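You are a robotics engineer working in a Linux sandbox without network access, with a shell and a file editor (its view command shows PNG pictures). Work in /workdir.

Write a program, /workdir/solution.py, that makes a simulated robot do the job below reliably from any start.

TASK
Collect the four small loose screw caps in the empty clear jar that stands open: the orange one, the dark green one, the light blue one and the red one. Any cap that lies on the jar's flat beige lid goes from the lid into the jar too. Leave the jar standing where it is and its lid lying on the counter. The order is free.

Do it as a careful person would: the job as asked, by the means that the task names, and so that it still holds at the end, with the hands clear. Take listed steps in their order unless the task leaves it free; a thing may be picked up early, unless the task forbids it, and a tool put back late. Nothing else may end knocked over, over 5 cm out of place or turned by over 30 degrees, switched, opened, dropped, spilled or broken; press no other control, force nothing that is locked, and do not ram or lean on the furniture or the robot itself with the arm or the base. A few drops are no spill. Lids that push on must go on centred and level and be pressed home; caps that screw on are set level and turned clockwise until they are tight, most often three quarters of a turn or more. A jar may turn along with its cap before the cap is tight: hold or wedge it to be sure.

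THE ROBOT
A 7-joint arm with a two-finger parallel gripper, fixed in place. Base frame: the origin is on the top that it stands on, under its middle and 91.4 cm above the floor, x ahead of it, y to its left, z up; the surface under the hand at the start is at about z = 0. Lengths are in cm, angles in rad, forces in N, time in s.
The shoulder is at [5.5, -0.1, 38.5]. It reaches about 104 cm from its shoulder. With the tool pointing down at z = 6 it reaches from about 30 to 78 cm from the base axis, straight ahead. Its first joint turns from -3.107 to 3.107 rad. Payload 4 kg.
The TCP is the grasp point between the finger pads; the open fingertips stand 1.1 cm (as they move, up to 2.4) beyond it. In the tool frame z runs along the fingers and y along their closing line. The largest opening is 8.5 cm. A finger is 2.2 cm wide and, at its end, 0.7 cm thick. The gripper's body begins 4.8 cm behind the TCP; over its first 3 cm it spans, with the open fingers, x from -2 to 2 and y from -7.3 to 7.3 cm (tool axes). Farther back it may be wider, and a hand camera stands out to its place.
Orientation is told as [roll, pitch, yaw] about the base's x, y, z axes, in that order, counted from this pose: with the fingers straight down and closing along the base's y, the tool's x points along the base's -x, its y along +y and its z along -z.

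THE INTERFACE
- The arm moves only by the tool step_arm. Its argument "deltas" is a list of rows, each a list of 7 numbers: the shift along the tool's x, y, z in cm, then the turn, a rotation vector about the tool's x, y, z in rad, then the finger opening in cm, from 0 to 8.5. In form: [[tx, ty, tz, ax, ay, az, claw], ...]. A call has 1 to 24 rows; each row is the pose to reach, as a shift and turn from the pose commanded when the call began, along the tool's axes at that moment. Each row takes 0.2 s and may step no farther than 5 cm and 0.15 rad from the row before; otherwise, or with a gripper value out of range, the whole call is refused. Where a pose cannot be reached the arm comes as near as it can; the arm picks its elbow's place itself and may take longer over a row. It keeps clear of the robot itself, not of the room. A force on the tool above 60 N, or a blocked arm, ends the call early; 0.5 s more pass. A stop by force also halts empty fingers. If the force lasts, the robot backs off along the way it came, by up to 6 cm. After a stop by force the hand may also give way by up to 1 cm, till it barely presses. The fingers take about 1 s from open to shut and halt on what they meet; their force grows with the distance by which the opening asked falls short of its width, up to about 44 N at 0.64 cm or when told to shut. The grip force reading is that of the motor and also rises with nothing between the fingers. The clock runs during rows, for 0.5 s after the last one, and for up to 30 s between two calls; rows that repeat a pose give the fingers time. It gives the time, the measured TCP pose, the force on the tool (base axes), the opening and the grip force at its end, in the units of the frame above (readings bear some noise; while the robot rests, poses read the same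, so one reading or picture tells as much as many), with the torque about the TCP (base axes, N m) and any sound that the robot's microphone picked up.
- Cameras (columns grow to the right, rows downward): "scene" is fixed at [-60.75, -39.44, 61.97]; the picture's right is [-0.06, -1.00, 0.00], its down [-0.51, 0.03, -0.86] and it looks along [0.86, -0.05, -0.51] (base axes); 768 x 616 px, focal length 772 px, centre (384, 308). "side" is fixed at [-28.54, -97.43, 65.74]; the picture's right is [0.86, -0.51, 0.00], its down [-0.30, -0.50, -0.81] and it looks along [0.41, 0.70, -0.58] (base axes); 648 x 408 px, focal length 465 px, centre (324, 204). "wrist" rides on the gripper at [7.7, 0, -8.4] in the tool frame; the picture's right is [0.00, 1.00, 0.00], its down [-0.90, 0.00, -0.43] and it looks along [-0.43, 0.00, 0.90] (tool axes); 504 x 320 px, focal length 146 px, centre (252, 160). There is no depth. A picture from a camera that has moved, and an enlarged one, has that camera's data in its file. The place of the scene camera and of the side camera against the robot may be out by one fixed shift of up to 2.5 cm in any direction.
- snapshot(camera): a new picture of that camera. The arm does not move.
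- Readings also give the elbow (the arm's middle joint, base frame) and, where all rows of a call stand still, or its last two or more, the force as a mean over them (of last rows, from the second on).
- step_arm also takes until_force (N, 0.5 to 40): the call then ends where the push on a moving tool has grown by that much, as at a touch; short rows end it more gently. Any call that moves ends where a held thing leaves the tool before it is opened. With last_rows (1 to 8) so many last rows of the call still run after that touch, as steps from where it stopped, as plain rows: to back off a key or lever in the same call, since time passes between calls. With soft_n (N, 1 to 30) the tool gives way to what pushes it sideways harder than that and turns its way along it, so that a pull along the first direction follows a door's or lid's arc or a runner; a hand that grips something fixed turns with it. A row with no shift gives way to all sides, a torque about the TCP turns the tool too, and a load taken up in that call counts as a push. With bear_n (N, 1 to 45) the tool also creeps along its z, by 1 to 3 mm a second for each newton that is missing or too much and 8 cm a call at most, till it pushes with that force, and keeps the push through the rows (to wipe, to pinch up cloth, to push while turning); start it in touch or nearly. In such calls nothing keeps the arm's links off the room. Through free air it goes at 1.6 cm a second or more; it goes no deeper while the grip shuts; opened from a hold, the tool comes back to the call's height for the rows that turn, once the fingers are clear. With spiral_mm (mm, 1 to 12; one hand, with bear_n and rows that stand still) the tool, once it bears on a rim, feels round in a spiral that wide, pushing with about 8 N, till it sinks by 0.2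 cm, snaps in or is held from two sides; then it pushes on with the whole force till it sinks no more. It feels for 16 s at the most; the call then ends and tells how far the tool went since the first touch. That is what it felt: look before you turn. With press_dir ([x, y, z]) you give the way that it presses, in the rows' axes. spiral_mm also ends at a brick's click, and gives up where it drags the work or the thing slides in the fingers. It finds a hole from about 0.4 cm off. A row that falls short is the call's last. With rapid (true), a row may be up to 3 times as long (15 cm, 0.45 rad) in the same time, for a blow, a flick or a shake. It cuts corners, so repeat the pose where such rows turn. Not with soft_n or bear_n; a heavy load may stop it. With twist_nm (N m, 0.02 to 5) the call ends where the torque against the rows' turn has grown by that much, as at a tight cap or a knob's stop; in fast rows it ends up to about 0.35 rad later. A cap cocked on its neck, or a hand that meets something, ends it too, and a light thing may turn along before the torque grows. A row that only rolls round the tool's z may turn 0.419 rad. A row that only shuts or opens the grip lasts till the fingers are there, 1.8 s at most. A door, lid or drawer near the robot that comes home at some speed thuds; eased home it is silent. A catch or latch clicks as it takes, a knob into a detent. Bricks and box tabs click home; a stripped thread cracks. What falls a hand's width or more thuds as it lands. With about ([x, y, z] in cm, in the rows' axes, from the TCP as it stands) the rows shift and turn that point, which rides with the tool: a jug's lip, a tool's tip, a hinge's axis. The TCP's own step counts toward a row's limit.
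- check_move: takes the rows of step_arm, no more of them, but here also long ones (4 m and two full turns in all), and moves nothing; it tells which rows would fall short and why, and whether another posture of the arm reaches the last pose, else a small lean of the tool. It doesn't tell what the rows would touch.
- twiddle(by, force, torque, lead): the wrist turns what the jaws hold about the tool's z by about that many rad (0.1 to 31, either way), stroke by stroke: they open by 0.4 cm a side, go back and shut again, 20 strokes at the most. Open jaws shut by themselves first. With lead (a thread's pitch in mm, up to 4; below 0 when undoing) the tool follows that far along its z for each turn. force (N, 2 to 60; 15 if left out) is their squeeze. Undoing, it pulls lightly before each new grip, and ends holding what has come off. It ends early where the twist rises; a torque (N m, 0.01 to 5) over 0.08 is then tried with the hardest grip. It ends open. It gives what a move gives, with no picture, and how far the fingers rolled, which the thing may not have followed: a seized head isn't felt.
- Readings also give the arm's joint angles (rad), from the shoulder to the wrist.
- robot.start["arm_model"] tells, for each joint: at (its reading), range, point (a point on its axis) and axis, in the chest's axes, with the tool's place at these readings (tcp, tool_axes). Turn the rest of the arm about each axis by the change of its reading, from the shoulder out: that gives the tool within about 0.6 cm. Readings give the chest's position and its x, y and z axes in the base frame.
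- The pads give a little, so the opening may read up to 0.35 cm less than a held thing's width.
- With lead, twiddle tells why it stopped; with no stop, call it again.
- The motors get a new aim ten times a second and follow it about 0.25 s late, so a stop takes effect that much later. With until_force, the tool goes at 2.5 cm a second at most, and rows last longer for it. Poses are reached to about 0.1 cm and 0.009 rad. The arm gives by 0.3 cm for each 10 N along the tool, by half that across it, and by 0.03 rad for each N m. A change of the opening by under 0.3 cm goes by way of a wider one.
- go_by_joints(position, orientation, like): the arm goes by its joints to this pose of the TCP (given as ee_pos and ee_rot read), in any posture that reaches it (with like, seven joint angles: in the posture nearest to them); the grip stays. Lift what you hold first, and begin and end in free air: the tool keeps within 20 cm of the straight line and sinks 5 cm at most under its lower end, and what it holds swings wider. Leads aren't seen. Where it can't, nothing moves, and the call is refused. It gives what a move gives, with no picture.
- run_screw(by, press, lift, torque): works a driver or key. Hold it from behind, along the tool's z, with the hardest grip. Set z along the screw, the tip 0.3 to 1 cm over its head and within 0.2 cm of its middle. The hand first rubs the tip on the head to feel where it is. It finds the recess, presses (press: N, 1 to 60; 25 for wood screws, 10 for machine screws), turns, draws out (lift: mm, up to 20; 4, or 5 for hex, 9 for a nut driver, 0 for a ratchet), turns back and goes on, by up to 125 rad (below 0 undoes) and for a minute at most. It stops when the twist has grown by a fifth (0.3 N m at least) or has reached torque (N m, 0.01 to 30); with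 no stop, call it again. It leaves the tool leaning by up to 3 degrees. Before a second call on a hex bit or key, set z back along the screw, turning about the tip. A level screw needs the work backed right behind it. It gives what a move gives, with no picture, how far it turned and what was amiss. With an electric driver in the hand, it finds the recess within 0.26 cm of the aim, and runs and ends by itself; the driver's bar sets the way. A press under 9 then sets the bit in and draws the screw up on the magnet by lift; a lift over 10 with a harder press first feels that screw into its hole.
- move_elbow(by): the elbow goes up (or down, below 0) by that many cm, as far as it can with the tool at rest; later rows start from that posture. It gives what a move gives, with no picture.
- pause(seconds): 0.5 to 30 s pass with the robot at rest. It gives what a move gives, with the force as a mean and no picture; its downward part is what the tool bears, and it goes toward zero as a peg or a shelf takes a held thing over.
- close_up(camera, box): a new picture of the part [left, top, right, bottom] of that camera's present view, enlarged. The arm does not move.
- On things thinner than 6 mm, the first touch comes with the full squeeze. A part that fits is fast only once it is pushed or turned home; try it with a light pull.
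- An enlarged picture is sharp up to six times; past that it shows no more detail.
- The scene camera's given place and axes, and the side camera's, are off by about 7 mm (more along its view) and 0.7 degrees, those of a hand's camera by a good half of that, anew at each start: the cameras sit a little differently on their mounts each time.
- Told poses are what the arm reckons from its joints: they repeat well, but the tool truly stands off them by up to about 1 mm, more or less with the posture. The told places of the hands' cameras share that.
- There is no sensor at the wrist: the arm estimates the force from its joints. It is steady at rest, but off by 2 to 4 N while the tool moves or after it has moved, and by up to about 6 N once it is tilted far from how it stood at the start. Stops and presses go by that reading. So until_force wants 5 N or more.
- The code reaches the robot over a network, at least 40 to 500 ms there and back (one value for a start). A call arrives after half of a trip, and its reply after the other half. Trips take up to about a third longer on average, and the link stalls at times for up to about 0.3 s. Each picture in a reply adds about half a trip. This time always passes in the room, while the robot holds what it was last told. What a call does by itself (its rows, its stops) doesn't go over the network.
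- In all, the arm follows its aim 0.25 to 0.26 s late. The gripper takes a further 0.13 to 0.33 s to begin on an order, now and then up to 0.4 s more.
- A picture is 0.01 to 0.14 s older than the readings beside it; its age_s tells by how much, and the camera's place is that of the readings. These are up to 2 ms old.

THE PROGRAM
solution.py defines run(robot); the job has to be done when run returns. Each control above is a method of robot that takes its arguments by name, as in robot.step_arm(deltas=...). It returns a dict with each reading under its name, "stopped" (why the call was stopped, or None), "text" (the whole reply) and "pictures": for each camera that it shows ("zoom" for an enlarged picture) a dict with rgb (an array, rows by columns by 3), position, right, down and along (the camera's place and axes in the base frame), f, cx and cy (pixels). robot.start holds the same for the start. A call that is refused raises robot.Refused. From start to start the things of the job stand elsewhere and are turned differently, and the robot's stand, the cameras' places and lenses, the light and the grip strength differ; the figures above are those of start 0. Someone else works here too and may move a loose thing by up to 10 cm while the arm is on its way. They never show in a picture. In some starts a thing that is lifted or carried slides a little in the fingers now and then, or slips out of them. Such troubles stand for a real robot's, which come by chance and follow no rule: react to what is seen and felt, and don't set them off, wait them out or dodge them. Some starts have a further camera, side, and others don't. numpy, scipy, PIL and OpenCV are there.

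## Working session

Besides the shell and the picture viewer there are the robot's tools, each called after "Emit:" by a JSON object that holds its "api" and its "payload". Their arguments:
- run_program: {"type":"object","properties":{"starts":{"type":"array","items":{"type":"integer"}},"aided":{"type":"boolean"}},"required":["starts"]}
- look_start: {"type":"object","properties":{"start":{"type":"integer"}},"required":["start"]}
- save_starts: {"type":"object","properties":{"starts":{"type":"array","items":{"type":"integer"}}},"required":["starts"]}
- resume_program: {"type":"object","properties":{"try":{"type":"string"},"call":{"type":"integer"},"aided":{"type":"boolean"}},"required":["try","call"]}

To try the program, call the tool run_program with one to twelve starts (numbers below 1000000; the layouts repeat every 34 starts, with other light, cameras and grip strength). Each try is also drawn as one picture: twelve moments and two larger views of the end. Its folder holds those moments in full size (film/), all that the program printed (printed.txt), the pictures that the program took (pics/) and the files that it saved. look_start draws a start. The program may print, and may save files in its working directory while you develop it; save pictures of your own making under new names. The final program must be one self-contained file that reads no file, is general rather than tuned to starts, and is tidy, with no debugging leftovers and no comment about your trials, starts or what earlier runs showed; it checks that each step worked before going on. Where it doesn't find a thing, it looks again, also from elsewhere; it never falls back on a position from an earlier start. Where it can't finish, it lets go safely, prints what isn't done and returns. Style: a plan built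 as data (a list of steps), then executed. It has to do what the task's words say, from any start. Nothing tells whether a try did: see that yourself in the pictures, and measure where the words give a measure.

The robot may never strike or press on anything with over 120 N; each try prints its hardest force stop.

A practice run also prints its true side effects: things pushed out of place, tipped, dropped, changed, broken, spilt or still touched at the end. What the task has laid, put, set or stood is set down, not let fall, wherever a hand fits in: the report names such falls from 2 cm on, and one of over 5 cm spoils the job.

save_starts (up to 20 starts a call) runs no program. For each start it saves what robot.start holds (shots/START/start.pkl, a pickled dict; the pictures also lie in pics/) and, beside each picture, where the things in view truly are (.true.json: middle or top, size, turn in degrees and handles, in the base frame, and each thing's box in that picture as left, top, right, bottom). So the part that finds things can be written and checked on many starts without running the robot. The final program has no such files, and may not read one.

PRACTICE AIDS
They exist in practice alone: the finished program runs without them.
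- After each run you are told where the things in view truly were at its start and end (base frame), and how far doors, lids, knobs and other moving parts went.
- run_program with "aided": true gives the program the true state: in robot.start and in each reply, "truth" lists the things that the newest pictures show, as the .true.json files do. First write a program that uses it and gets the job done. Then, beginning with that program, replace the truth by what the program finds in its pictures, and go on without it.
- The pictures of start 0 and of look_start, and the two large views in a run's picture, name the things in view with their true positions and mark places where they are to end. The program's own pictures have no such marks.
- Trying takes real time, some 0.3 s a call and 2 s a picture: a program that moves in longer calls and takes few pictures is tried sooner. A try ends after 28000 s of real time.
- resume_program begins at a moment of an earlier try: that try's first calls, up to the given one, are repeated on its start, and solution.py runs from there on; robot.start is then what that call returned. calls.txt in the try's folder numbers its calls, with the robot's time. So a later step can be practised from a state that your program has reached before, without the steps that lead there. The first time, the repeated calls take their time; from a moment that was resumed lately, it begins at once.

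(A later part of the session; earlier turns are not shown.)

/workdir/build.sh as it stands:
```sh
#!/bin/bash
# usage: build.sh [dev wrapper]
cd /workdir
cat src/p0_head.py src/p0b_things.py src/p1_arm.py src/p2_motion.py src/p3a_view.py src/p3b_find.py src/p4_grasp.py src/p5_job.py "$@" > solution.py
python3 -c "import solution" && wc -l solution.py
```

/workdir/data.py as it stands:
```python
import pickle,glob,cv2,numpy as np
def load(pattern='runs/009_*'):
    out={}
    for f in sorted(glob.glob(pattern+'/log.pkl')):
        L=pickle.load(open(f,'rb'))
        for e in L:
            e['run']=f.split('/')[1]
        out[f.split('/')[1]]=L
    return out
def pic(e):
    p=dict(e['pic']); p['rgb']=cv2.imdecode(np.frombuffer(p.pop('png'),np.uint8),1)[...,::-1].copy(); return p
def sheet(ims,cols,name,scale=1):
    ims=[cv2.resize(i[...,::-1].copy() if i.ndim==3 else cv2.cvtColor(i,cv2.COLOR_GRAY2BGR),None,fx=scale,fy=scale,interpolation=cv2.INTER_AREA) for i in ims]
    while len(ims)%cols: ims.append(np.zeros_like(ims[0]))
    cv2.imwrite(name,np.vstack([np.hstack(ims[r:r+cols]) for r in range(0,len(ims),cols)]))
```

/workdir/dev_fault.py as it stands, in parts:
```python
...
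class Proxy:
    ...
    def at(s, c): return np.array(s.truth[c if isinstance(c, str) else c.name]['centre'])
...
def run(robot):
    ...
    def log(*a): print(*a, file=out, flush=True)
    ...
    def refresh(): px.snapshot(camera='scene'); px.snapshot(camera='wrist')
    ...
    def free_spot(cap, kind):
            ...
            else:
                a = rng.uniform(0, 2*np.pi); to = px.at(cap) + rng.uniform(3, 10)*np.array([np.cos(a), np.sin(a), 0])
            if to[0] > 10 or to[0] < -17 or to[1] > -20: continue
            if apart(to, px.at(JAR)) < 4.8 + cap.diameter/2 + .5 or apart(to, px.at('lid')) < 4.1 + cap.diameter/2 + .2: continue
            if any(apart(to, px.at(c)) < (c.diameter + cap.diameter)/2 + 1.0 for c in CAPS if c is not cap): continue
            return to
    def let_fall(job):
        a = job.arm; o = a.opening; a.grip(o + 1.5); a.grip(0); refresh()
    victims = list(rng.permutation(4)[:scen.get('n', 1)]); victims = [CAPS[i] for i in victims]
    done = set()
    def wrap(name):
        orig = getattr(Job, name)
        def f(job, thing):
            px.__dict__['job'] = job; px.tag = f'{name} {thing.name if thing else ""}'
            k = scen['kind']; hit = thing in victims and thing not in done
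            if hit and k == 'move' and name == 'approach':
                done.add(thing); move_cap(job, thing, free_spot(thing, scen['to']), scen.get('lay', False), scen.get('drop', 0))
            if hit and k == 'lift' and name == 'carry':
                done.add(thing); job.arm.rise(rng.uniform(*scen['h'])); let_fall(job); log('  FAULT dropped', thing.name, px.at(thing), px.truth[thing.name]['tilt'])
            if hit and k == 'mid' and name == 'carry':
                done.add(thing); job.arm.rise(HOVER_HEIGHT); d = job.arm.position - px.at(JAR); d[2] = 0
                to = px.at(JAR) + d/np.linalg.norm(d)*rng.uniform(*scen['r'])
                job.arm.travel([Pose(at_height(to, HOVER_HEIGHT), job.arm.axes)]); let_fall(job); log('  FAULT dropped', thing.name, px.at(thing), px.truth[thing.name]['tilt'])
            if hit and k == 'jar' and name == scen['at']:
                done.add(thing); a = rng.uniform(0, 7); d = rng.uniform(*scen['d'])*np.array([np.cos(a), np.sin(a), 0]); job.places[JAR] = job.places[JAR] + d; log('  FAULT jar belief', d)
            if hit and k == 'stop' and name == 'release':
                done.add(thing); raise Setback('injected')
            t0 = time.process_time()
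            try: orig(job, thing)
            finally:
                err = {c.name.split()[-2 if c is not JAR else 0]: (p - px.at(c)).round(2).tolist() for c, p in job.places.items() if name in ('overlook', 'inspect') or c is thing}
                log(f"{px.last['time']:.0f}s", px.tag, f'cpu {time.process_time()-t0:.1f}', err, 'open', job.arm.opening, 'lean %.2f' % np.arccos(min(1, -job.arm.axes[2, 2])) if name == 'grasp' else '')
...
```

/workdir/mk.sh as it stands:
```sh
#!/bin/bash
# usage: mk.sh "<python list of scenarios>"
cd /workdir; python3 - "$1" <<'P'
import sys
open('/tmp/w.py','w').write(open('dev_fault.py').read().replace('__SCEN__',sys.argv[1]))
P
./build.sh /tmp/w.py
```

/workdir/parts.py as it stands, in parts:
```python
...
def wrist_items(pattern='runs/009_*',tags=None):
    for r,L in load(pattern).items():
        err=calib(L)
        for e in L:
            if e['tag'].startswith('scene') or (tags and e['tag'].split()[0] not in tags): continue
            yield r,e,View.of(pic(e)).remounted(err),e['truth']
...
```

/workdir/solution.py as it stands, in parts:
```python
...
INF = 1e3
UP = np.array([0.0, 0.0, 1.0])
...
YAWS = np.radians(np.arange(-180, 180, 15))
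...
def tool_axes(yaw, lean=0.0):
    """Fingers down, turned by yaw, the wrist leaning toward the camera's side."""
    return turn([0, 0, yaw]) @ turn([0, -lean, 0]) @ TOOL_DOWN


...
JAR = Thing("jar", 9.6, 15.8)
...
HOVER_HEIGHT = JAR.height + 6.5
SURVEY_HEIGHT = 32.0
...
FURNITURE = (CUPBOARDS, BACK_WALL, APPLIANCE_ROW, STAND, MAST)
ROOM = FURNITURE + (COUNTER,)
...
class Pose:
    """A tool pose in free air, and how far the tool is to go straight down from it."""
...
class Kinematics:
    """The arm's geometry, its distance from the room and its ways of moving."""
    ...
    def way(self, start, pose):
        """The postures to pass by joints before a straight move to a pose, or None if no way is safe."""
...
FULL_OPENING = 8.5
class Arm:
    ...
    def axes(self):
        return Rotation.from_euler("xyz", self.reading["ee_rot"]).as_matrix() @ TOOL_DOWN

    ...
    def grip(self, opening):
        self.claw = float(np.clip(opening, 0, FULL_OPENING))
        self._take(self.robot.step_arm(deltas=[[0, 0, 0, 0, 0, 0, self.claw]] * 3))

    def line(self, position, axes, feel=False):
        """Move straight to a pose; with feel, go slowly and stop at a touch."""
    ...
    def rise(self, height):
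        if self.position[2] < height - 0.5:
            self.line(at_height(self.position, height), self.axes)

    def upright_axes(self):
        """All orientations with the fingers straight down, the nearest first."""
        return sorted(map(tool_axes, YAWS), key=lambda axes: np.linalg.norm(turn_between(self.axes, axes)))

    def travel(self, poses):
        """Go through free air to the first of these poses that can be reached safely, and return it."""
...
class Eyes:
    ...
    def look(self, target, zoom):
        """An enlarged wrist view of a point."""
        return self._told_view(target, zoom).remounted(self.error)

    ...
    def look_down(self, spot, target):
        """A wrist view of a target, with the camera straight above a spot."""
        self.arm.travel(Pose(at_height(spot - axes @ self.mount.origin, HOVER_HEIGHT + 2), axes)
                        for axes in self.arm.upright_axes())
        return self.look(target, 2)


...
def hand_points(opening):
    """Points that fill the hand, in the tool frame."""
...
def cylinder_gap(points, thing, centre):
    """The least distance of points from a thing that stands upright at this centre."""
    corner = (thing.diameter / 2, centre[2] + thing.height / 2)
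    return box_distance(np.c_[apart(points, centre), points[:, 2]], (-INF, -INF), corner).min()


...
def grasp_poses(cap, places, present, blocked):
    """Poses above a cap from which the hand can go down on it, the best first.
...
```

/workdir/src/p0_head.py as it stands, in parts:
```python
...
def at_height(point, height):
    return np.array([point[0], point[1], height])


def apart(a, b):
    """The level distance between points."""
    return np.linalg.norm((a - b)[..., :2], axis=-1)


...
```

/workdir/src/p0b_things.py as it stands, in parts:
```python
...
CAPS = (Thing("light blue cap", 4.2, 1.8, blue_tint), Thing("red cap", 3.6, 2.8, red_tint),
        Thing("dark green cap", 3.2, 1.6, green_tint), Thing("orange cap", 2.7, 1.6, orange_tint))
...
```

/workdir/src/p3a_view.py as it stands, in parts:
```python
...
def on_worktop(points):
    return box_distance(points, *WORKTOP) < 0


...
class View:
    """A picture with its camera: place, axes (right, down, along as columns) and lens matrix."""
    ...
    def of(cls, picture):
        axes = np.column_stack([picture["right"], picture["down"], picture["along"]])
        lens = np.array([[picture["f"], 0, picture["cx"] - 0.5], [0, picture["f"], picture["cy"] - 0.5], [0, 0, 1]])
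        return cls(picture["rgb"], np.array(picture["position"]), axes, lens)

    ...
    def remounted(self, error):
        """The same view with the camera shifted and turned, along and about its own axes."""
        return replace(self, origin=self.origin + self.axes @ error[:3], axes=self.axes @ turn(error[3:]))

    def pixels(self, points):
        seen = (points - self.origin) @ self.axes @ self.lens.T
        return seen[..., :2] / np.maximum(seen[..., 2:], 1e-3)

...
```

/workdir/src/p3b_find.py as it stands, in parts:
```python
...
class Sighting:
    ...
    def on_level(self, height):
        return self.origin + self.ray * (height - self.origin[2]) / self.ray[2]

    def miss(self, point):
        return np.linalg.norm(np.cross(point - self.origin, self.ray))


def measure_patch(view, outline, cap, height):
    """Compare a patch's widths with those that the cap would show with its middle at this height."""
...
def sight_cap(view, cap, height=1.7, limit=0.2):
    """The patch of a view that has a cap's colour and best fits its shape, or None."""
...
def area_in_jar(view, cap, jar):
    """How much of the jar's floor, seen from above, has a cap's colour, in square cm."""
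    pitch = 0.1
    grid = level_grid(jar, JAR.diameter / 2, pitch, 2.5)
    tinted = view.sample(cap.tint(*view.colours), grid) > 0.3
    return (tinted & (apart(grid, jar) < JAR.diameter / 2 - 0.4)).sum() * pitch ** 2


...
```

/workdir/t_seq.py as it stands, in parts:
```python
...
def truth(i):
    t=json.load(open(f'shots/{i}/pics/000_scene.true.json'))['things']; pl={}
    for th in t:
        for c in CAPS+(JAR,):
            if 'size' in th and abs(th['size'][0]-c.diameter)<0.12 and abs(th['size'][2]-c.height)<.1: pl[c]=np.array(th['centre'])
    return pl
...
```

```bash
cd /workdir; for s in 212 213 214 215 216 217; do echo "=== $s"; grep -vE '^[0-9]+s (clear_hand|release|locate jar|confirm)' runs/012_start$s/dev.txt | cut -c1-190 | head -60; done
```

```text
=== 212
cwd /workdir/runs/012_start212 scenario {'kind': 'lift', 'h': (5, 22), 'n': 2}
29s overlook  cpu 2.2 {'jar': [-0.04, 0.03, 0.0], 'blue': [0.04, -0.0, 0.33], 'red': [0.03, -0.09, -0.14], 'green': [-0.08, -0.04, 0.34], 'orange': [-0.05, -0.03, 0.18]} open 8.51 
29s locate light blue cap cpu 0.0 {'blue': [0.04, -0.0, 0.33]} open 8.51 
44s approach light blue cap cpu 0.5 {'blue': [0.0, 0.01, 0.15]} open 6.44 
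49s grasp light blue cap cpu 0.0 {} open 4.2 lean 0.00
   reply step_arm None ['heard: thud']
61s locate red cap cpu 0.0 {'red': [0.03, -0.09, -0.14]} open 8.47 
75s approach red cap cpu 0.5 {'red': [0.01, -0.05, 0.05]} open 5.79 
80s grasp red cap cpu 0.0 {} open 3.51 lean 0.00
   reply step_arm None ['heard: thud']
  FAULT dropped red cap [  0.  -64.    1.4] 0
88s carry red cap cpu 0.0 {} open 0.0 
carry red cap: it has left the fingers
104s overlook  cpu 1.3 {'jar': [-0.07, -0.02, 0.0], 'red': [0.06, -0.04, 0.07], 'green': [-0.08, -0.03, 0.42], 'orange': [-0.04, 0.0, 0.17]} open 8.51 
104s locate dark green cap cpu 0.0 {'green': [-0.08, -0.03, 0.42]} open 8.51 
116s approach dark green cap cpu 0.5 {'green': [-0.05, -0.05, 0.34]} open 5.43 
122s grasp dark green cap cpu 0.0 {} open 3.15 lean 0.00
  FAULT dropped dark green cap [  3.1 -33.3   2.3] 0
129s carry dark green cap cpu 0.0 {} open 0.0 
carry dark green cap: it has left the fingers
145s overlook  cpu 1.5 {'jar': [-0.07, -0.01, 0.0], 'red': [0.07, -0.06, 0.04], 'green': [-0.08, 0.03, 0.41], 'orange': [-0.07, 0.0, 0.19]} open 8.51 
145s locate orange cap cpu 0.0 {'orange': [-0.07, 0.0, 0.19]} open 8.51 
166s approach orange cap cpu 0.8 {'orange': [-0.04, -0.01, 0.23]} open 4.92 
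171s grasp orange cap cpu 0.0 {} open 2.64 lean 0.00
   reply step_arm None ['heard: thud']
183s locate red cap cpu 0.0 {'red': [0.07, -0.06, 0.04]} open 8.47 
206s approach red cap cpu 1.3 {'red': [0.05, -0.03, 0.13]} open 5.79 
212s grasp red cap cpu 0.0 {} open 3.48 lean 0.00
   reply step_arm None ['heard: thud']
223s locate dark green cap cpu 0.0 {'green': [-0.08, 0.03, 0.41]} open 8.51 
236s approach dark green cap cpu 1.5 {'green': [-0.11, 0.04, 0.27]} open 5.43 
241s grasp dark green cap cpu 0.0 {} open 3.15 lean 0.01
262s inspect jar cpu 0.6 {'jar': [-0.05, -0.03, 0.0]} open 8.51 
All four caps are in the jar.
END {'light blue cap': 'in', 'red cap': 'in', 'dark green cap': 'in', 'orange cap': 'in'}
=== 213
cwd /workdir/runs/012_start213 scenario {'kind': 'mid', 'r': (3.5, 9), 'n': 2}
18s overlook  cpu 1.7 {'jar': [0.04, 0.12, 0.0], 'blue': [0.08, 0.09, 0.37], 'red': [0.16, 0.01, 0.04], 'green': [-0.02, 0.09, 0.35], 'orange': [0.03, 0.11, 0.19]} open 8.51 
18s locate light blue cap cpu 0.0 {'blue': [0.08, 0.09, 0.37]} open 8.51 
33s approach light blue cap cpu 0.6 {'blue': [0.02, 0.12, 0.12]} open 6.45 
38s grasp light blue cap cpu 0.0 {} open 4.2 lean 0.01
   reply step_arm None ['heard: thud']
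  FAULT dropped light blue cap [-18.5 -26.5   0.9] 0
45s carry light blue cap cpu 0.0 {} open 0.0 
carry light blue cap: it has left the fingers
62s overlook  cpu 1.7 {'jar': [0.07, 0.09, 0.0], 'red': [0.24, -0.15, -0.28], 'green': [0.02, 0.12, 0.32], 'orange': [0.06, 0.13, 0.19]} open 8.51 
62s locate red cap cpu 0.0 {'red': [0.24, -0.15, -0.28]} open 8.51 
73s approach red cap cpu 0.5 {'red': [0.11, -0.0, 0.38]} open 5.83 
78s grasp red cap cpu 0.0 {} open 3.52 lean 0.00
   reply step_arm None ['heard: thud']
88s locate dark green cap cpu 0.0 {'green': [0.02, 0.12, 0.32]} open 8.51 
98s approach dark green cap cpu 0.4 {'green': [0.07, 0.14, 0.27]} open 5.43 
102s grasp dark green cap cpu 0.0 {} open 3.17 lean 0.00
   reply step_arm None ['heard: thud']
114s locate orange cap cpu 0.0 {'orange': [0.06, 0.13, 0.19]} open 8.51 
125s approach orange cap cpu 0.4 {'orange': [0.06, 0.11, 0.23]} open 4.93 
129s grasp orange cap cpu 0.0 {} open 2.64 lean 0.00
   reply step_arm None ['heard: thud']
  FAULT dropped orange cap [  2.  -43.5   0.8] 0
136s carry orange cap cpu 0.0 {} open 0.0 
carry orange cap: it has left the fingers
152s overlook  cpu 1.5 {'jar': [0.01, 0.17, 0.0], 'orange': [0.21, 0.18, -0.18]} open 8.51 
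174s locate light blue cap cpu 1.1 {'blue': [0.11, 0.09, 0.32]} open 8.51 
185s approach light blue cap cpu 0.5 {'blue': [0.09, 0.09, 0.3]} open 6.4 
189s grasp light blue cap cpu 0.0 {} open 4.2 lean 0.00
   reply step_arm None ['heard: thud']
202s locate orange cap cpu 0.0 {'orange': [0.22, 0.02, 0.0]} open 8.51 
221s approach orange cap cpu 3.5 {'orange': [0.08, 0.04, 0.01]} open 4.93 
225s grasp orange cap cpu 0.0 {} open 2.64 lean 0.50
   reply step_arm None ['heard: thud']
249s inspect jar cpu 0.8 {'jar': [0.05, 0.06, 0.0], 'orange': [16.69, -20.27, -0.55]} open 8.51 
inspect jar: a cap shows outside the jar
261s overlook  cpu 1.4 {'jar': [0.01, 0.04, 0.0]} open 8.51 
267s locate orange cap cpu 0.1 {} open 8.51 
279s inspect jar cpu 0.9 {'jar': [0.01, 0.07, 0.0], 'orange': [16.74, -20.35, -0.63]} open 8.51 
inspect jar: a cap shows outside the jar
293s overlook  cpu 1.6 {'jar': [0.04, 0.1, 0.0]} open 8.51 
296s locate orange cap cpu 0.0 {} open 8.51 
308s inspect jar cpu 1.0 {'jar': [0.04, 0.1, 0.0]} open 8.51 
All four caps are in the jar.
END {'light blue cap': 'in', 'red cap': 'in', 'dark green cap': 'in', 'orange cap': 'in'}
=== 214
cwd /workdir/runs/012_start214 scenario {'kind': 'mid', 'r': (3.5, 9), 'n': 2}
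10s overlook  cpu 1.5 {'jar': [-0.12, -0.17, 0.0], 'blue': [-0.09, -0.17, 0.54], 'red': [-0.02, -0.31, 0.09], 'green': [-0.14, -0.17, 0.4], 'orange': [-0.1, -0.16, 0.14]} open 8.52 
10s locate light blue cap cpu 0.0 {'blue': [-0.09, -0.17, 0.54]} open 8.52 
24s approach light blue cap cpu 0.5 {'blue': [-0.15, -0.1, 0.22]} open 6.44 
29s grasp light blue cap cpu 0.0 {} open 4.2 lean 0.00
   reply step_arm None ['heard: thud, thud']
   reply step_arm None ['heard: thud']
  FAULT dropped light blue cap [-191.8   25.5  -89.3] 90
36s carry light blue cap cpu 0.0 {} open 0.0 
carry light blue cap: it has left the fingers
51s overlook  cpu 1.6 {'jar': [-0.09, -0.16, 0.0], 'red': [0.03, -0.23, 0.1], 'green': [-0.12, -0.21, 0.4], 'orange': [-0.09, -0.19, 0.14]} open 8.52 
51s locate red cap cpu 0.0 {'red': [0.03, -0.23, 0.1]} open 8.52 
63s approach red cap cpu 0.5 {'red': [-0.03, -0.21, 0.1]} open 5.8 
68s grasp red cap cpu 0.0 {} open 3.52 lean 0.01
   reply step_arm None ['heard: thud']
79s locate dark green cap cpu 0.0 {'green': [-0.12, -0.21, 0.4]} open 8.52 
89s approach dark green cap cpu 0.5 {'green': [-0.1, -0.23, 0.3]} open 5.44 
94s grasp dark green cap cpu 0.0 {} open 3.16 lean 0.01
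   reply step_arm None ['heard: thud']
104s locate orange cap cpu 0.0 {'orange': [-0.09, -0.19, 0.14]} open 8.52 
115s approach orange cap cpu 0.4 {'orange': [-0.09, -0.18, 0.1]} open 4.92 
120s grasp orange cap cpu 0.0 {} open 2.64 lean 0.00
   reply step_arm None ['heard: thud']
  FAULT dropped orange cap [  1.9 -45.7   0.8] 0
127s carry orange cap cpu 0.0 {} open 0.0 
carry orange cap: it has left the fingers
140s overlook  cpu 1.4 {'jar': [-0.05, -0.15, 0.0], 'orange': [-0.08, -0.15, 0.55]} open 8.52 
178s locate light blue cap cpu 3.1 {} open 8.52 
locate light blue cap: it is nowhere to be seen
191s overlook  cpu 1.5 {'jar': [-0.07, -0.15, 0.0], 'orange': [-0.08, -0.14, 0.64]} open 8.52 
191s locate orange cap cpu 0.0 {'orange': [-0.08, -0.14, 0.64]} open 8.52 
207s approach orange cap cpu 0.4 {'orange': [-0.02, 0.05, 0.14]} open 4.92 
212s grasp orange cap cpu 0.0 {} open 2.64 lean 0.50
   reply step_arm None ['heard: thud']
272s locate light blue cap cpu 3.9 {} open 8.52 
locate light blue cap: it is nowhere to be seen
284s overlook  cpu 1.6 {'jar': [-0.08, -0.2, 0.0]} open 8.52 
323s locate light blue cap cpu 3.6 {} open 8.52 
locate light blue cap: it is nowhere to be seen
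336s overlook  cpu 1.7 {'jar': [-0.08, -0.2, 0.0]} open 8.52 
375s locate light blue cap cpu 3.8 {} open 8.52 
locate light blue cap: it is nowhere to be seen
388s overlook  cpu 1.8 {'jar': [-0.08, -0.2, 0.0]} open 8.52 
428s locate light blue cap cpu 4.3 {} open 8.52 
locate light blue cap: it is nowhere to be seen
441s overlook  cpu 2.0 {'jar': [-0.08, -0.2, 0.0]} open 8.52 
452s inspect jar cpu 1.3 {'jar': [-0.08, -0.2, 0.0]} open 8.52 
Not done: not seen in the jar: light blue cap.
END {'light blue cap': [-8.2, 128.1, -90.5], 'red cap': 'in', 'dark green cap': 'in', 'orange cap': 'in'}
=== 215
cwd /workdir/runs/012_start215 scenario {'kind': 'lift', 'h': (5, 22), 'n': 2}
11s overlook  cpu 1.5 {'jar': [0.06, 0.02, 0.0], 'blue': [0.12, -0.02, 0.34], 'red': [0.19, -0.09, 0.19], 'green': [0.01, -0.03, 0.37], 'orange': [0.04, -0.02, 0.26]} open 8.53 
11s locate light blue cap cpu 0.0 {'blue': [0.12, -0.02, 0.34]} open 8.53 
25s approach light blue cap cpu 0.5 {'blue': [0.08, 0.03, 0.06]} open 6.45 
30s grasp light blue cap cpu 0.0 {} open 4.2 lean 0.00
   reply step_arm None ['heard: thud']
42s locate red cap cpu 0.0 {'red': [0.19, -0.09, 0.19]} open 8.53 
55s approach red cap cpu 0.5 {'red': [0.13, -0.08, 0.18]} open 5.85 
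60s grasp red cap cpu 0.0 {} open 3.52 lean 0.00
   reply step_arm None ['heard: thud']
  FAULT dropped red cap [  0.1 -59.1   1.4] 0
67s carry red cap cpu 0.0 {} open 0.0 
carry red cap: it has left the fingers
81s overlook  cpu 1.4 {'jar': [0.07, -0.02, 0.0], 'red': [0.17, -0.04, 0.16], 'green': [0.06, 0.04, 0.32], 'orange': [0.06, 0.03, 0.17]} open 8.53 
81s locate dark green cap cpu 0.0 {'green': [0.06, 0.04, 0.32]} open 8.53 
93s approach dark green cap cpu 0.5 {'green': [0.09, 0.02, 0.24]} open 5.45 
97s grasp dark green cap cpu 0.0 {} open 3.15 lean 0.00
   reply step_arm None ['heard: thud']
108s locate orange cap cpu 0.0 {'orange': [0.06, 0.03, 0.17]} open 8.47 
120s approach orange cap cpu 0.5 {'orange': [0.04, 0.01, 0.16]} open 4.88 
125s grasp orange cap cpu 0.0 {} open 2.65 lean 0.00
  FAULT dropped orange cap [  3.  -32.    2.3] 0
132s carry orange cap cpu 0.0 {} open 0.0 
carry orange cap: it has left the fingers
144s overlook  cpu 1.5 {'jar': [0.04, -0.01, 0.0], 'red': [0.17, 0.03, 0.15], 'orange': [0.1, 0.08, 0.15]} open 8.53 
144s locate red cap cpu 0.0 {'red': [0.17, 0.03, 0.15]} open 8.53 
156s approach red cap cpu 0.4 {'red': [0.15, 0.02, 0.09]} open 5.85 
160s grasp red cap cpu 0.0 {} open 3.48 lean 0.00
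   reply step_arm None ['heard: thud']
171s locate orange cap cpu 0.0 {'orange': [0.1, 0.08, 0.15]} open 8.53 
182s approach orange cap cpu 0.4 {'orange': [0.09, 0.08, 0.12]} open 4.92 
186s grasp orange cap cpu 0.0 {} open 2.65 lean 0.00
205s inspect jar cpu 0.7 {'jar': [0.06, -0.01, 0.0]} open 8.53 
All four caps are in the jar.
END {'light blue cap': 'in', 'red cap': 'in', 'dark green cap': 'in', 'orange cap': 'in'}
=== 216
cwd /workdir/runs/012_start216 scenario {'kind': 'lift', 'h': (5, 22), 'n': 2}
10s overlook  cpu 1.4 {'jar': [0.01, 0.13, 0.0], 'blue': [0.09, 0.11, 0.38], 'red': [0.15, 0.06, 0.23], 'green': [-0.01, 0.08, 0.34], 'orange': [0.01, 0.1, 0.19]} open 8.5 
10s locate light blue cap cpu 0.0 {'blue': [0.09, 0.11, 0.38]} open 8.5 
23s approach light blue cap cpu 0.5 {'blue': [0.03, 0.12, 0.12]} open 6.44 
28s grasp light blue cap cpu 0.0 {} open 4.17 lean 0.00
   reply step_arm None ['heard: thud']
40s locate red cap cpu 0.0 {'red': [0.15, 0.06, 0.23]} open 8.5 
53s approach red cap cpu 0.4 {'red': [0.08, 0.06, 0.11]} open 5.85 
57s grasp red cap cpu 0.0 {} open 3.51 lean 0.01
   reply step_arm None ['heard: thud']
67s locate dark green cap cpu 0.0 {'green': [-0.01, 0.08, 0.34]} open 8.5 
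78s approach dark green cap cpu 0.6 {'green': [-0.02, 0.07, 0.3]} open 5.42 
82s grasp dark green cap cpu 0.0 {} open 3.16 lean 0.00
   reply step_arm None ['heard: thud']
  FAULT dropped dark green cap [  2.9 -38.2   2.3] 0
89s carry dark green cap cpu 0.0 {} open 0.0 
carry dark green cap: it has left the fingers
102s overlook  cpu 1.3 {'jar': [-0.02, 0.16, 0.0], 'green': [0.02, 0.12, 0.35], 'orange': [0.04, 0.1, 0.24]} open 8.46 
102s locate orange cap cpu 0.0 {'orange': [0.04, 0.1, 0.24]} open 8.46 
120s approach orange cap cpu 0.6 {'orange': [-0.0, 0.1, 0.23]} open 4.88 
125s grasp orange cap cpu 0.0 {} open 2.65 lean 0.01
  FAULT dropped orange cap [  3.1 -42.    2.3] 0
   reply step_arm stopped in row 3: the held thing left the tool; the commanded pose is now the measured one []
131s carry orange cap cpu 0.0 {} open 0.0 
carry orange cap: the arm stopped in row 3: the held thing left the tool; the commanded pose is now the measured one
146s overlook  cpu 1.4 {'jar': [0.02, 0.18, 0.0], 'green': [0.02, 0.14, 0.38], 'orange': [0.03, 0.16, 0.22]} open 8.46 
146s locate dark green cap cpu 0.0 {'green': [0.02, 0.14, 0.38]} open 8.46 
157s approach dark green cap cpu 0.5 {'green': [-0.0, 0.12, 0.25]} open 5.38 
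161s grasp dark green cap cpu 0.0 {} open 3.16 lean 0.00
   reply step_arm None ['heard: thud']
172s locate orange cap cpu 0.0 {'orange': [0.03, 0.16, 0.22]} open 8.5 
182s approach orange cap cpu 0.4 {'orange': [0.02, 0.18, 0.05]} open 4.91 
187s grasp orange cap cpu 0.0 {} open 2.65 lean 0.00
   reply step_arm None ['heard: thud']
confirm orange cap: it does not show in the jar
213s overlook  cpu 1.5 {'jar': [-0.02, 0.08, 0.0]} open 8.5 
250s locate orange cap cpu 2.8 {} open 8.5 
locate orange cap: it is nowhere to be seen
262s overlook  cpu 1.5 {'jar': [0.0, 0.05, 0.0]} open 8.5 
299s locate orange cap cpu 3.2 {} open 8.5 
locate orange cap: it is nowhere to be seen
314s overlook  cpu 1.7 {'jar': [-0.03, 0.07, 0.0]} open 8.5 
352s locate orange cap cpu 3.5 {} open 8.5 
locate orange cap: it is nowhere to be seen
364s overlook  cpu 1.7 {'jar': [-0.01, 0.05, 0.0]} open 8.5 
400s locate orange cap cpu 3.7 {} open 8.5 
locate orange cap: it is nowhere to be seen
416s overlook  cpu 1.9 {'jar': [0.0, 0.09, 0.0]} open 8.5 
426s inspect jar cpu 1.1 {'jar': [0.0, 0.09, 0.0]} open 8.5 
Not done: not seen in the jar: orange cap.
END {'light blue cap': 'in', 'red cap': 'in', 'dark green cap': 'in', 'orange cap': 'in'}
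=== 217
cwd /workdir/runs/012_start217 scenario {'kind': 'mid', 'r': (3.5, 9), 'n': 2}
10s overlook  cpu 1.6 {'jar': [0.05, -0.08, 0.0], 'blue': [0.14, -0.13, 0.41], 'red': [0.18, -0.23, 0.04], 'green': [0.04, -0.14, 0.34], 'orange': [0.06, -0.13, 0.25]} open 8.52 
10s locate light blue cap cpu 0.0 {'blue': [0.14, -0.13, 0.41]} open 8.52 
24s approach light blue cap cpu 0.5 {'blue': [0.07, -0.11, 0.12]} open 6.45 
28s grasp light blue cap cpu 0.0 {} open 4.2 lean 0.00
   reply step_arm None ['heard: thud']
  FAULT dropped light blue cap [-17.7 -38.1   0.9] 0
35s carry light blue cap cpu 0.0 {} open 0.0 
carry light blue cap: it has left the fingers
48s overlook  cpu 1.6 {'jar': [0.09, -0.07, 0.0], 'red': [0.18, -0.22, 0.29], 'green': [0.06, -0.11, 0.36], 'orange': [0.06, -0.1, 0.32]} open 8.52 
48s locate red cap cpu 0.0 {'red': [0.18, -0.22, 0.29]} open 8.52 
59s approach red cap cpu 0.5 {'red': [0.1, -0.2, 0.24]} open 5.79 
64s grasp red cap cpu 0.0 {} open 3.51 lean 0.00
   reply step_arm None ['heard: thud']
76s locate dark green cap cpu 0.0 {'green': [0.06, -0.11, 0.36]} open 8.52 
87s approach dark green cap cpu 0.4 {'green': [0.04, -0.14, 0.31]} open 5.43 
91s grasp dark green cap cpu 0.0 {} open 3.15 lean 0.01
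   reply step_arm None ['heard: thud']
101s locate orange cap cpu 0.0 {'orange': [0.06, -0.1, 0.32]} open 8.52 
113s approach orange cap cpu 0.4 {'orange': [0.03, -0.12, 0.21]} open 4.92 
117s grasp orange cap cpu 0.0 {} open 2.64 lean 0.00
   reply step_arm None ['heard: thud']
  FAULT dropped orange cap [  1.9 -43.1   0.8] 180
124s carry orange cap cpu 0.0 {} open 0.0 
carry orange cap: it has left the fingers
138s overlook  cpu 1.5 {'jar': [0.02, -0.11, 0.0], 'blue': [0.62, -0.2, 0.5], 'orange': [0.22, -0.11, 0.09]} open 8.52 
138s locate light blue cap cpu 0.0 {'blue': [0.62, -0.2, 0.5]} open 8.52 
151s approach light blue cap cpu 0.5 {'blue': [0.33, -0.1, -0.23]} open 6.45 
156s grasp light blue cap cpu 0.0 {} open 4.17 lean 0.00
170s locate orange cap cpu 0.0 {'orange': [0.22, -0.11, 0.09]} open 8.52 
184s approach orange cap cpu 0.5 {'orange': [0.11, -0.11, 0.23]} open 4.92 
188s grasp orange cap cpu 0.0 {} open 2.61 lean 0.25
209s inspect jar cpu 0.7 {'jar': [0.06, -0.13, 0.0], 'orange': [16.2, -20.69, -5.16]} open 8.52 
inspect jar: a cap shows outside the jar
221s overlook  cpu 1.5 {'jar': [0.06, -0.15, 0.0]} open 8.52 
224s locate orange cap cpu 0.0 {} open 8.52 
233s inspect jar cpu 0.7 {'jar': [0.06, -0.15, 0.0]} open 8.52 
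All four caps are in the jar.
END {'light blue cap': 'in', 'red cap': 'in', 'dark green cap': 'in', 'orange cap': 'in'}
```

```bash
cd /workdir; cat > t_f1.py <<'EOF'
from parts import *
import sys
def entries(run):
    return pickle.load(open(f'runs/{run}/log.pkl','rb'))
def view(e):
    v=View.of(pic(e)); return v.remounted(e['err']) if e['cam']=='zoom' else v
if __name__=='__main__':
    ims=[]
    L=entries('012_start216')
    for e in [e for e in L if e['tag']=='confirm orange cap'][:6]:
        v=view(e); jar=np.array(e['truth']['jar']['centre']); print(area_in_jar(v,CAPS[3],at_height(jar,0)), v.rgb.shape)
        p=v.pixels(np.array(e['truth']['orange cap']['centre'])).round().astype(int); print(p,v.rgb[p[1],p[0]],[c[p[1],p[0]] for c in v.colours],CAPS[3].tint(*v.colours)[p[1],p[0]])
        ims.append(v.rgb)
    for r in '012_start213','012_start217':
        L=entries(r)
        for e in [e for e in L if e['tag']=='inspect jar'][:3]:
            v=view(e); s=sight_cap(v,CAPS[3]); im=v.rgb.copy()
            if s:
                p=v.pixels(s.on_level(1.7)).round().astype(int); cv2.circle(im,tuple(map(int,p)),25,(0,255,0),1); print(r,s.on_level(1.7),s.misfit,v.rgb[p[1],p[0]],[c[p[1],p[0]] for c in v.colours],CAPS[3].tint(*v.colours)[p[1],p[0]])
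            ims.append(im)
    sheet([cv2.resize(i,(504,320)) for i in ims],3,'view/f1.png')
EOF
python3 t_f1.py
```

```text
0.0 (320, 504, 3)
[278 145] [159 125 110] [np.float32(-0.06884451), np.float32(0.22477993), np.float32(0.3245543)] -0.16380274
0.0 (320, 504, 3)
[273 151] [173 140 106] [np.float32(-0.08946028), np.float32(0.09003934), np.float32(0.34903148)] -0.039887026
0.07 (320, 504, 3)
[274 134] [215 184 170] [np.float32(-0.13476214), np.float32(0.24940908), np.float32(0.58311224)] -0.15092632
0.13000000000000003 (320, 504, 3)
[282 108] [174 138 122] [np.float32(-0.064659685), np.float32(0.20381886), np.float32(0.35825095)] -0.12517816
0.39000000000000007 (320, 504, 3)
[281 148] [148  95  77] [np.float32(0.12107404), np.float32(0.13042319), np.float32(-0.02099005)] -0.0544917
012_start213 [ 15.69 -69.51   1.7 ] 0.18044225893680163 [223 179 120] [np.float32(-0.062379092), np.float32(-0.10503635), np.float32(0.40321198)] 0.20394205
012_start213 [ 15.94 -69.84   1.7 ] 0.13398478107838485 [206 165 112] [np.float32(-0.040145367), np.float32(-0.11641616), np.float32(0.31716284)] 0.20313592
012_start217 [ 15.75 -69.83   1.7 ] 0.18229187326289953 [203 149  95] [np.float32(-0.065003306), np.float32(-0.0994744), np.float32(0.41096172)] 0.19885579
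012_start217 [  0.97 -47.78   1.7 ] 0.07608276726886083 [240 115  59] [np.float32(0.3391408), np.float32(-0.274093), np.float32(0.18964083)] 0.5048566
012_start217 [ 15.87 -70.06   1.7 ] 0.10342869256044769 [182 134  82] [np.float32(-0.0431934), np.float32(-0.14313939), np.float32(0.29561567)] 0.21819226
```

View /workdir/view/f1.png

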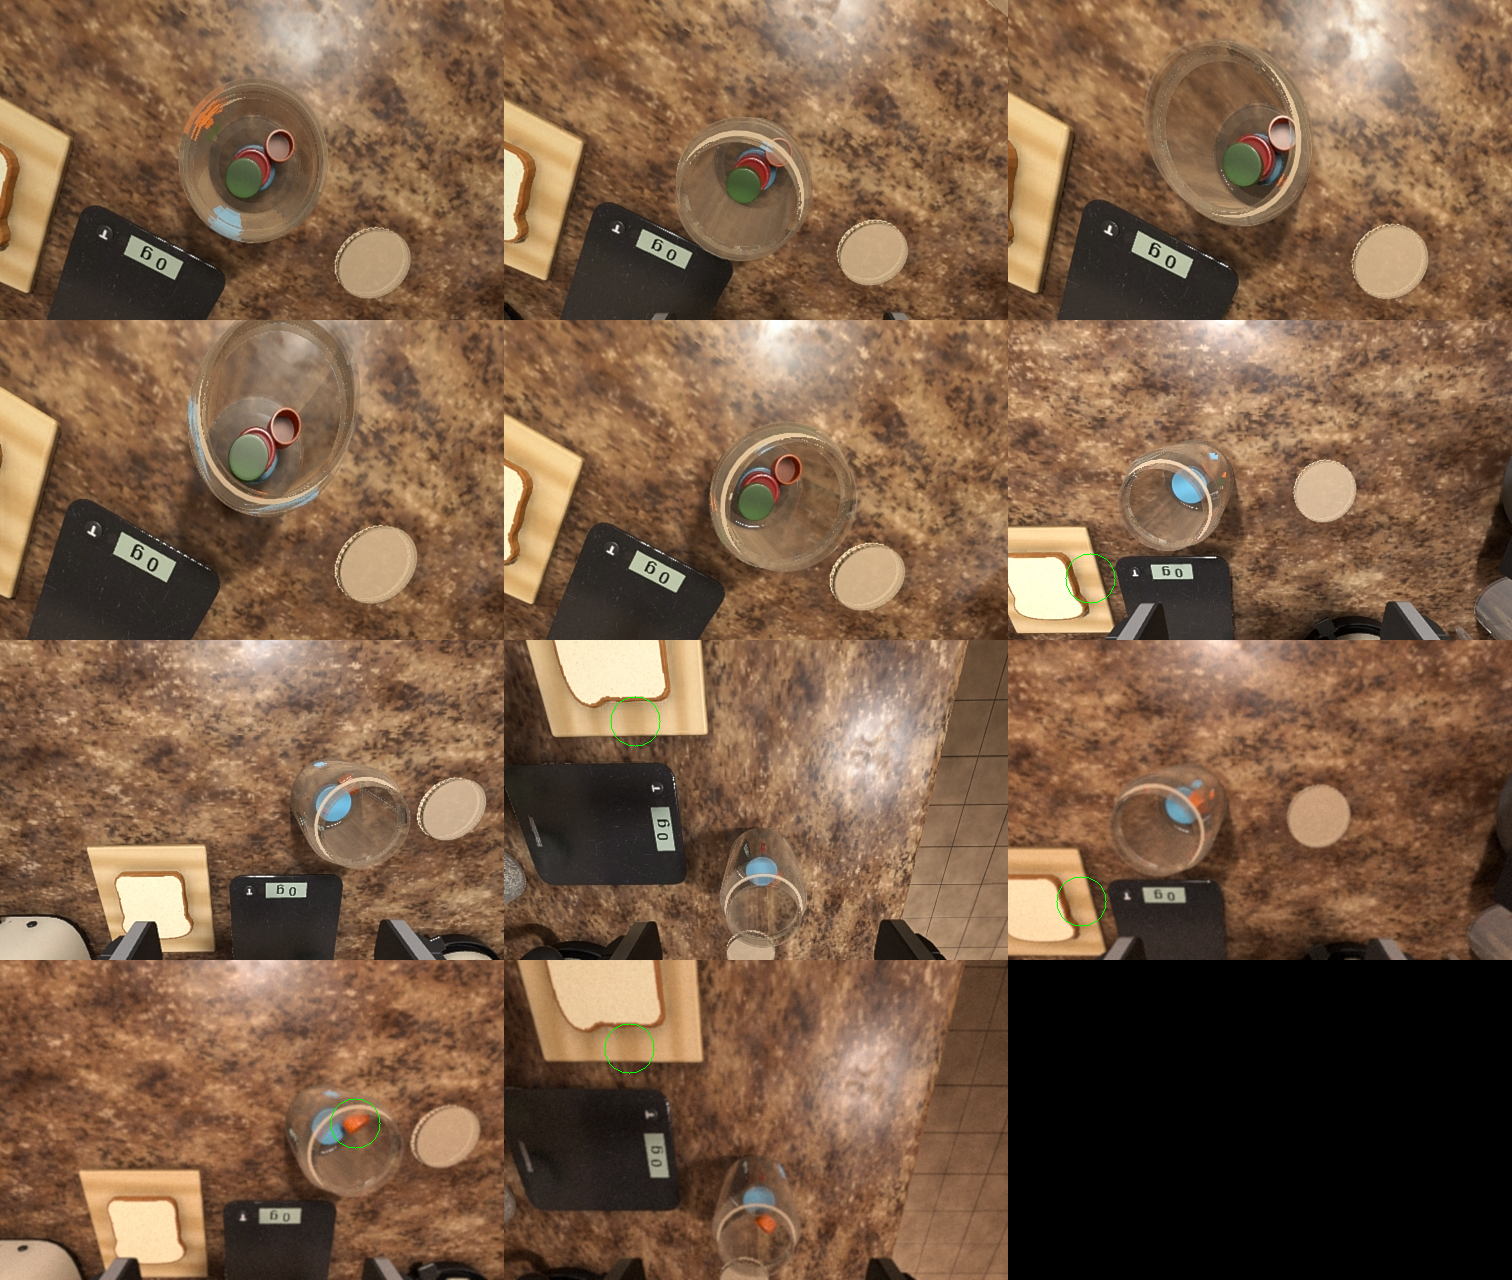

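```bash
cd /workdir; cat > t_f2.py <<'EOF'
from t_f1 import *
def patches(view,cap,height=1.7,limit=0.2):
    tint = cap.tint(*view.colours); out=[]
    for level in 0.15, 0.22, 0.32, 0.45, 0.6:
        mask = cv2.morphologyEx((tint > level).astype(np.uint8), cv2.MORPH_OPEN, np.ones((3, 3)))
        for outline in cv2.findContours(mask, cv2.RETR_EXTERNAL, cv2.CHAIN_APPROX_SIMPLE)[0]:
            if cv2.contourArea(outline) > 40 and on_worktop(view.on_level(outline[0, 0], height)):
                s=measure_patch(view, outline, cap, height)
                if s.misfit<limit:
                    m=cv2.drawContours(np.zeros_like(mask),[outline],0,1,-1)>0
                    out.append((s,level,np.percentile(tint[m],90)))
    return out
def all_items(pats=('012_*',)):
    for r,e,v,tr in wrist_items(): yield r,e['tag'],v,tr
    for p in pats:
        for f in sorted(glob.glob(f'runs/{p}/log.pkl')):
            r=f.split('/')[1]
            for e in entries(r):
                if e['cam']=='zoom' and e['tag'].split()[0] in('overlook','inspect','locate','approach'): yield r,e['tag'],view(e),e['truth']
if __name__=='__main__':
    T=defaultdict(list);F=defaultdict(list)
    for r,tag,v,tr in all_items():
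        if tag.split()[0] not in('survey','near','end','overlook','inspect','locate','approach'): continue
        jar=np.array(tr['jar']['centre'])
        for c in CAPS:
            if c.name not in tr: continue
            p=np.array(tr[c.name]['centre']); t=[];f=[]
            for s,l,pk in patches(v,c):
                if s.miss(p)<1.2:
                    if apart(p,jar)>4.8: t.append((pk,r,tag,tr[c.name]['tilt']))
                else: f.append((pk,r,tag,s.on_level(1.7).round()))
            if t: T[c.name].append(max(t))
            if f: F[c.name].append(max(f,key=lambda x:x[0]))
    for c in CAPS:
        t=sorted(T[c.name]); f=sorted(F[c.name],key=lambda x:-x[0])
        print(c.name,len(t),np.percentile([x[0] for x in t],[0,1,5,25,50]),len(f))
        for x in t[:4]: print('   T',x)
        for x in f[:6]: print('   F',x)
EOF
time python3 t_f2.py
```

```text
light blue cap 100 [0.62 0.7  0.75 0.89 1.  ] 8
   T (np.float32(0.6208834), '009_start11', 'survey', 0)
   T (np.float32(0.7029635), '012_start212', 'overlook ', 0)
   T (np.float32(0.72448987), '009_start4', 'survey', 0)
   T (np.float32(0.7287856), '012_start217', 'overlook ', 0)
   F (np.float32(1.0795013), '012_start213', 'inspect jar', array([  2., -50.,   2.]))
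   F (np.float32(1.0649439), '012_start213', 'inspect jar', array([  3., -50.,   2.]))
   F (np.float32(1.0627503), '012_start213', 'overlook ', array([  2., -50.,   2.]))
   F (np.float32(1.0611248), '012_start213', 'overlook ', array([  2., -50.,   2.]))
   F (np.float32(1.0539036), '012_start217', 'inspect jar', array([  2., -54.,   2.]))
   F (np.float32(1.0511088), '012_start217', 'inspect jar', array([  2., -54.,   2.]))
red cap 86 [0.79 0.87 0.96 1.18 1.23] 0
   T (np.float32(0.7854473), '012_start214', 'overlook ', 0)
   T (np.float32(0.88742775), '012_start214', 'overlook ', 0)
   T (np.float32(0.9234923), '012_start212', 'overlook ', 0)
   T (np.float32(0.9283854), '012_start212', 'overlook ', 0)
dark green cap 137 [0.84 0.88 0.98 1.04 1.06] 15
   T (np.float32(0.84044117), '012_start216', 'approach orange cap', 0)
   T (np.float32(0.84125584), '012_start212', 'approach orange cap', 0)
   T (np.float32(0.9600154), '012_start212', 'approach dark green cap', 0)
   T (np.float32(0.96277857), '012_start213', 'approach dark green cap', 0)
   F (np.float32(0.24411923), '009_start39', 'survey', array([ 14., -51.,   2.]))
   F (np.float32(0.23816973), '009_start5', 'survey', array([  6., -51.,   2.]))
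   F (np.float32(0.2275958), '012_start214', 'overlook ', array([ 18., -70.,   2.]))
   F (np.float32(0.22681533), '012_start214', 'overlook ', array([ 18., -70.,   2.]))
   F (np.float32(0.22101212), '012_start216', 'approach dark green cap', array([ 15., -61.,   2.]))
   F (np.float32(0.2076175), '012_start214', 'locate light blue cap', array([ 18., -70.,   2.]))
orange cap 189 [0.38 0.4  0.46 0.86 1.02] 64
   T (np.float32(0.38466758), '012_start214', 'locate light blue cap', 0)
   T (np.float32(0.39960414), '012_start217', 'overlook ', 180)
   T (np.float32(0.40353492), '012_start214', 'approach dark green cap', 0)
   T (np.float32(0.4233322), '012_start214', 'locate light blue cap', 0)
   F (np.float32(0.2434378), '012_start215', 'locate jar', array([ 16., -64.,   2.]))
   F (np.float32(0.23598924), '012_start216', 'locate jar', array([ 16., -74.,   2.]))
   F (np.float32(0.23326276), '012_start217', 'overlook ', array([ 10., -71.,   2.]))
   F (np.float32(0.23194696), '012_start217', 'overlook ', array([ 10., -70.,   2.]))
   F (np.float32(0.22832963), '012_start217', 'overlook ', array([ 10., -70.,   2.]))
   F (np.float32(0.22240171), '012_start217', 'overlook ', array([ 10., -70.,   2.]))
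real	0m8.705s
user	0m10.365s
sys	0m1.259s
```

```bash
cd /workdir; python3 - <<'EOF'
s=open('dev_fault.py').read()
s=s.replace("""    victims = list(""","""    def tilted_grasp(job, cap, leans):
        arm = job.arm; arm.rise(HOVER_HEIGHT); refresh()
        pl = {c: px.at(c) for c in CAPS + (JAR,)}
        pl = {c: p for c, p in pl.items() if c is JAR or apart(p, pl[JAR]) > 4.8}
        cand = [p for p in grasp_poses(cap, pl, arm.axes, []) if abs(p.axes[2, 0] - np.sin(leans)) < .05]
        p = arm.travel(cand); arm.grip(cap.diameter + 2.2)
        arm.line(p.position - p.dip*UP, p.axes); arm.grip(0); arm.rise(HOVER_HEIGHT + 6)
    def flip(job, cap, to, z, lean):
        arm = job.arm; tilted_grasp(job, cap, -0.5)
        global ROOM
        keep = ROOM; ROOM = FURNITURE + (((-INF, -INF, -INF), (INF, INF, 6)),)
        hand = hand_points(cap.diameter + 1.5); cand = []
        for y in sorted(YAWS, key=lambda y: abs(y - 1.3)):
            ax = tool_axes(y, lean); pts = at_height(to, z) + hand @ ax.T
            if cylinder_gap(pts, JAR, px.at(JAR)) > 0.7 and pts[:, 2].min() > 1 and pts[:, 0].max() < 17: cand.append(Pose(at_height(to, HOVER_HEIGHT + 6), ax, HOVER_HEIGHT + 6 - z))
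        try:
            p = arm.travel(cand); arm.line(p.position - p.dip*UP, p.axes)
            arm.grip(cap.diameter + 1.5); arm.rise(SURVEY_HEIGHT); arm.grip(FULL_OPENING)
            arm.travel(Pose(at_height(px.at(JAR), SURVEY_HEIGHT), a) for a in arm.upright_axes()); refresh()
        finally: ROOM = keep
        log('  FAULT flipped', cap.name, 'to', px.at(cap), px.truth[cap.name]['tilt'])
    def jar_data(job):
        floor = at_height(px.at(JAR), 0); tag = px.tag; px.tag = 'jardata'
        for x, y in ((0, 0), (-5, 0), (0, 5), (5, 0), (0, -5)):
            job.eyes.look_down(floor + [x, y, 0], floor); job.eyes.look(floor, 4)
        px.tag = tag
    victims = list(""")
s=s.replace("""            t0 = time.process_time()""","""            if hit and k == 'flipjar' and name == 'approach':
                done.add(thing); flip(job, thing, px.at(JAR) + [0, 0, 0], 20.5, 1.45); jar_data(job); job.places.pop(thing); job.collected.add(thing); return
            if hit and k == 'flip' and name == 'approach':
                done.add(thing); flip(job, thing, free_spot(thing, 'free'), 5, scen['lean'])
            t0 = time.process_time()""")
open('dev_fault.py','w').write(s)
EOF
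./mk.sh "[dict(kind='flipjar',n=4)]"; python3 -c "
import solution as s, numpy as np
print(s.tool_axes(0,-0.5).round(2))"
```

```text
983 solution.py
[[-0.88  0.   -0.48]
 [ 0.    1.    0.  ]
 [ 0.48  0.   -0.88]]
```

```bash
cd /workdir; sed -i 's/abs(p.axes\[2, 0\] - np.sin(leans))/abs(p.axes[2, 0] + np.sin(leans))/; s/tilted_grasp(job, cap, -0.5)/tilted_grasp(job, cap, 0.5)/; s/ax = tool_axes(y, lean); pts/ax = tool_axes(y, -lean); pts/' dev_fault.py; ./mk.sh "[dict(kind='flipjar',n=4)]"; python3 - <<'EOF'
import solution as s, numpy as np, pickle
for i in (0,1,2):
    st=pickle.load(open(f'shots/{i}/start.pkl','rb')); K=s.Kinematics(st); q=np.array(st['joint angles'])
    s.ROOM=s.FURNITURE+(((-1e3,-1e3,-1e3),(1e3,1e3,6)),)
    print([(round(float(np.degrees(y))),K.way(q,s.Pose(np.array([1,-52,28.3]),s.tool_axes(y,-1.45),8)) is not None) for y in s.YAWS[::2]])
print(s.tool_axes(0,-1.45).round(2))
EOF
```

```text
983 solution.py
[(-180, True), (-150, False), (-120, False), (-90, False), (-60, False), (-30, False), (0, False), (30, False), (60, False), (90, False), (120, False), (150, True)]
[(-180, False), (-150, False), (-120, False), (-90, False), (-60, False), (-30, False), (0, False), (30, False), (60, False), (90, False), (120, False), (150, True)]
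[(-180, True), (-150, False), (-120, False), (-90, False), (-60, False), (-30, False), (0, False), (30, False), (60, False), (90, False), (120, True), (150, True)]
[[-0.12  0.   -0.99]
 [ 0.    1.    0.  ]
 [ 0.99  0.   -0.12]]
```

```bash
cd /workdir; sed -i 's/abs(y - 1.3)/abs(y - 2.7)/' dev_fault.py; ./mk.sh "[dict(kind='flipjar',n=4)]"
```

```text
983 solution.py
```

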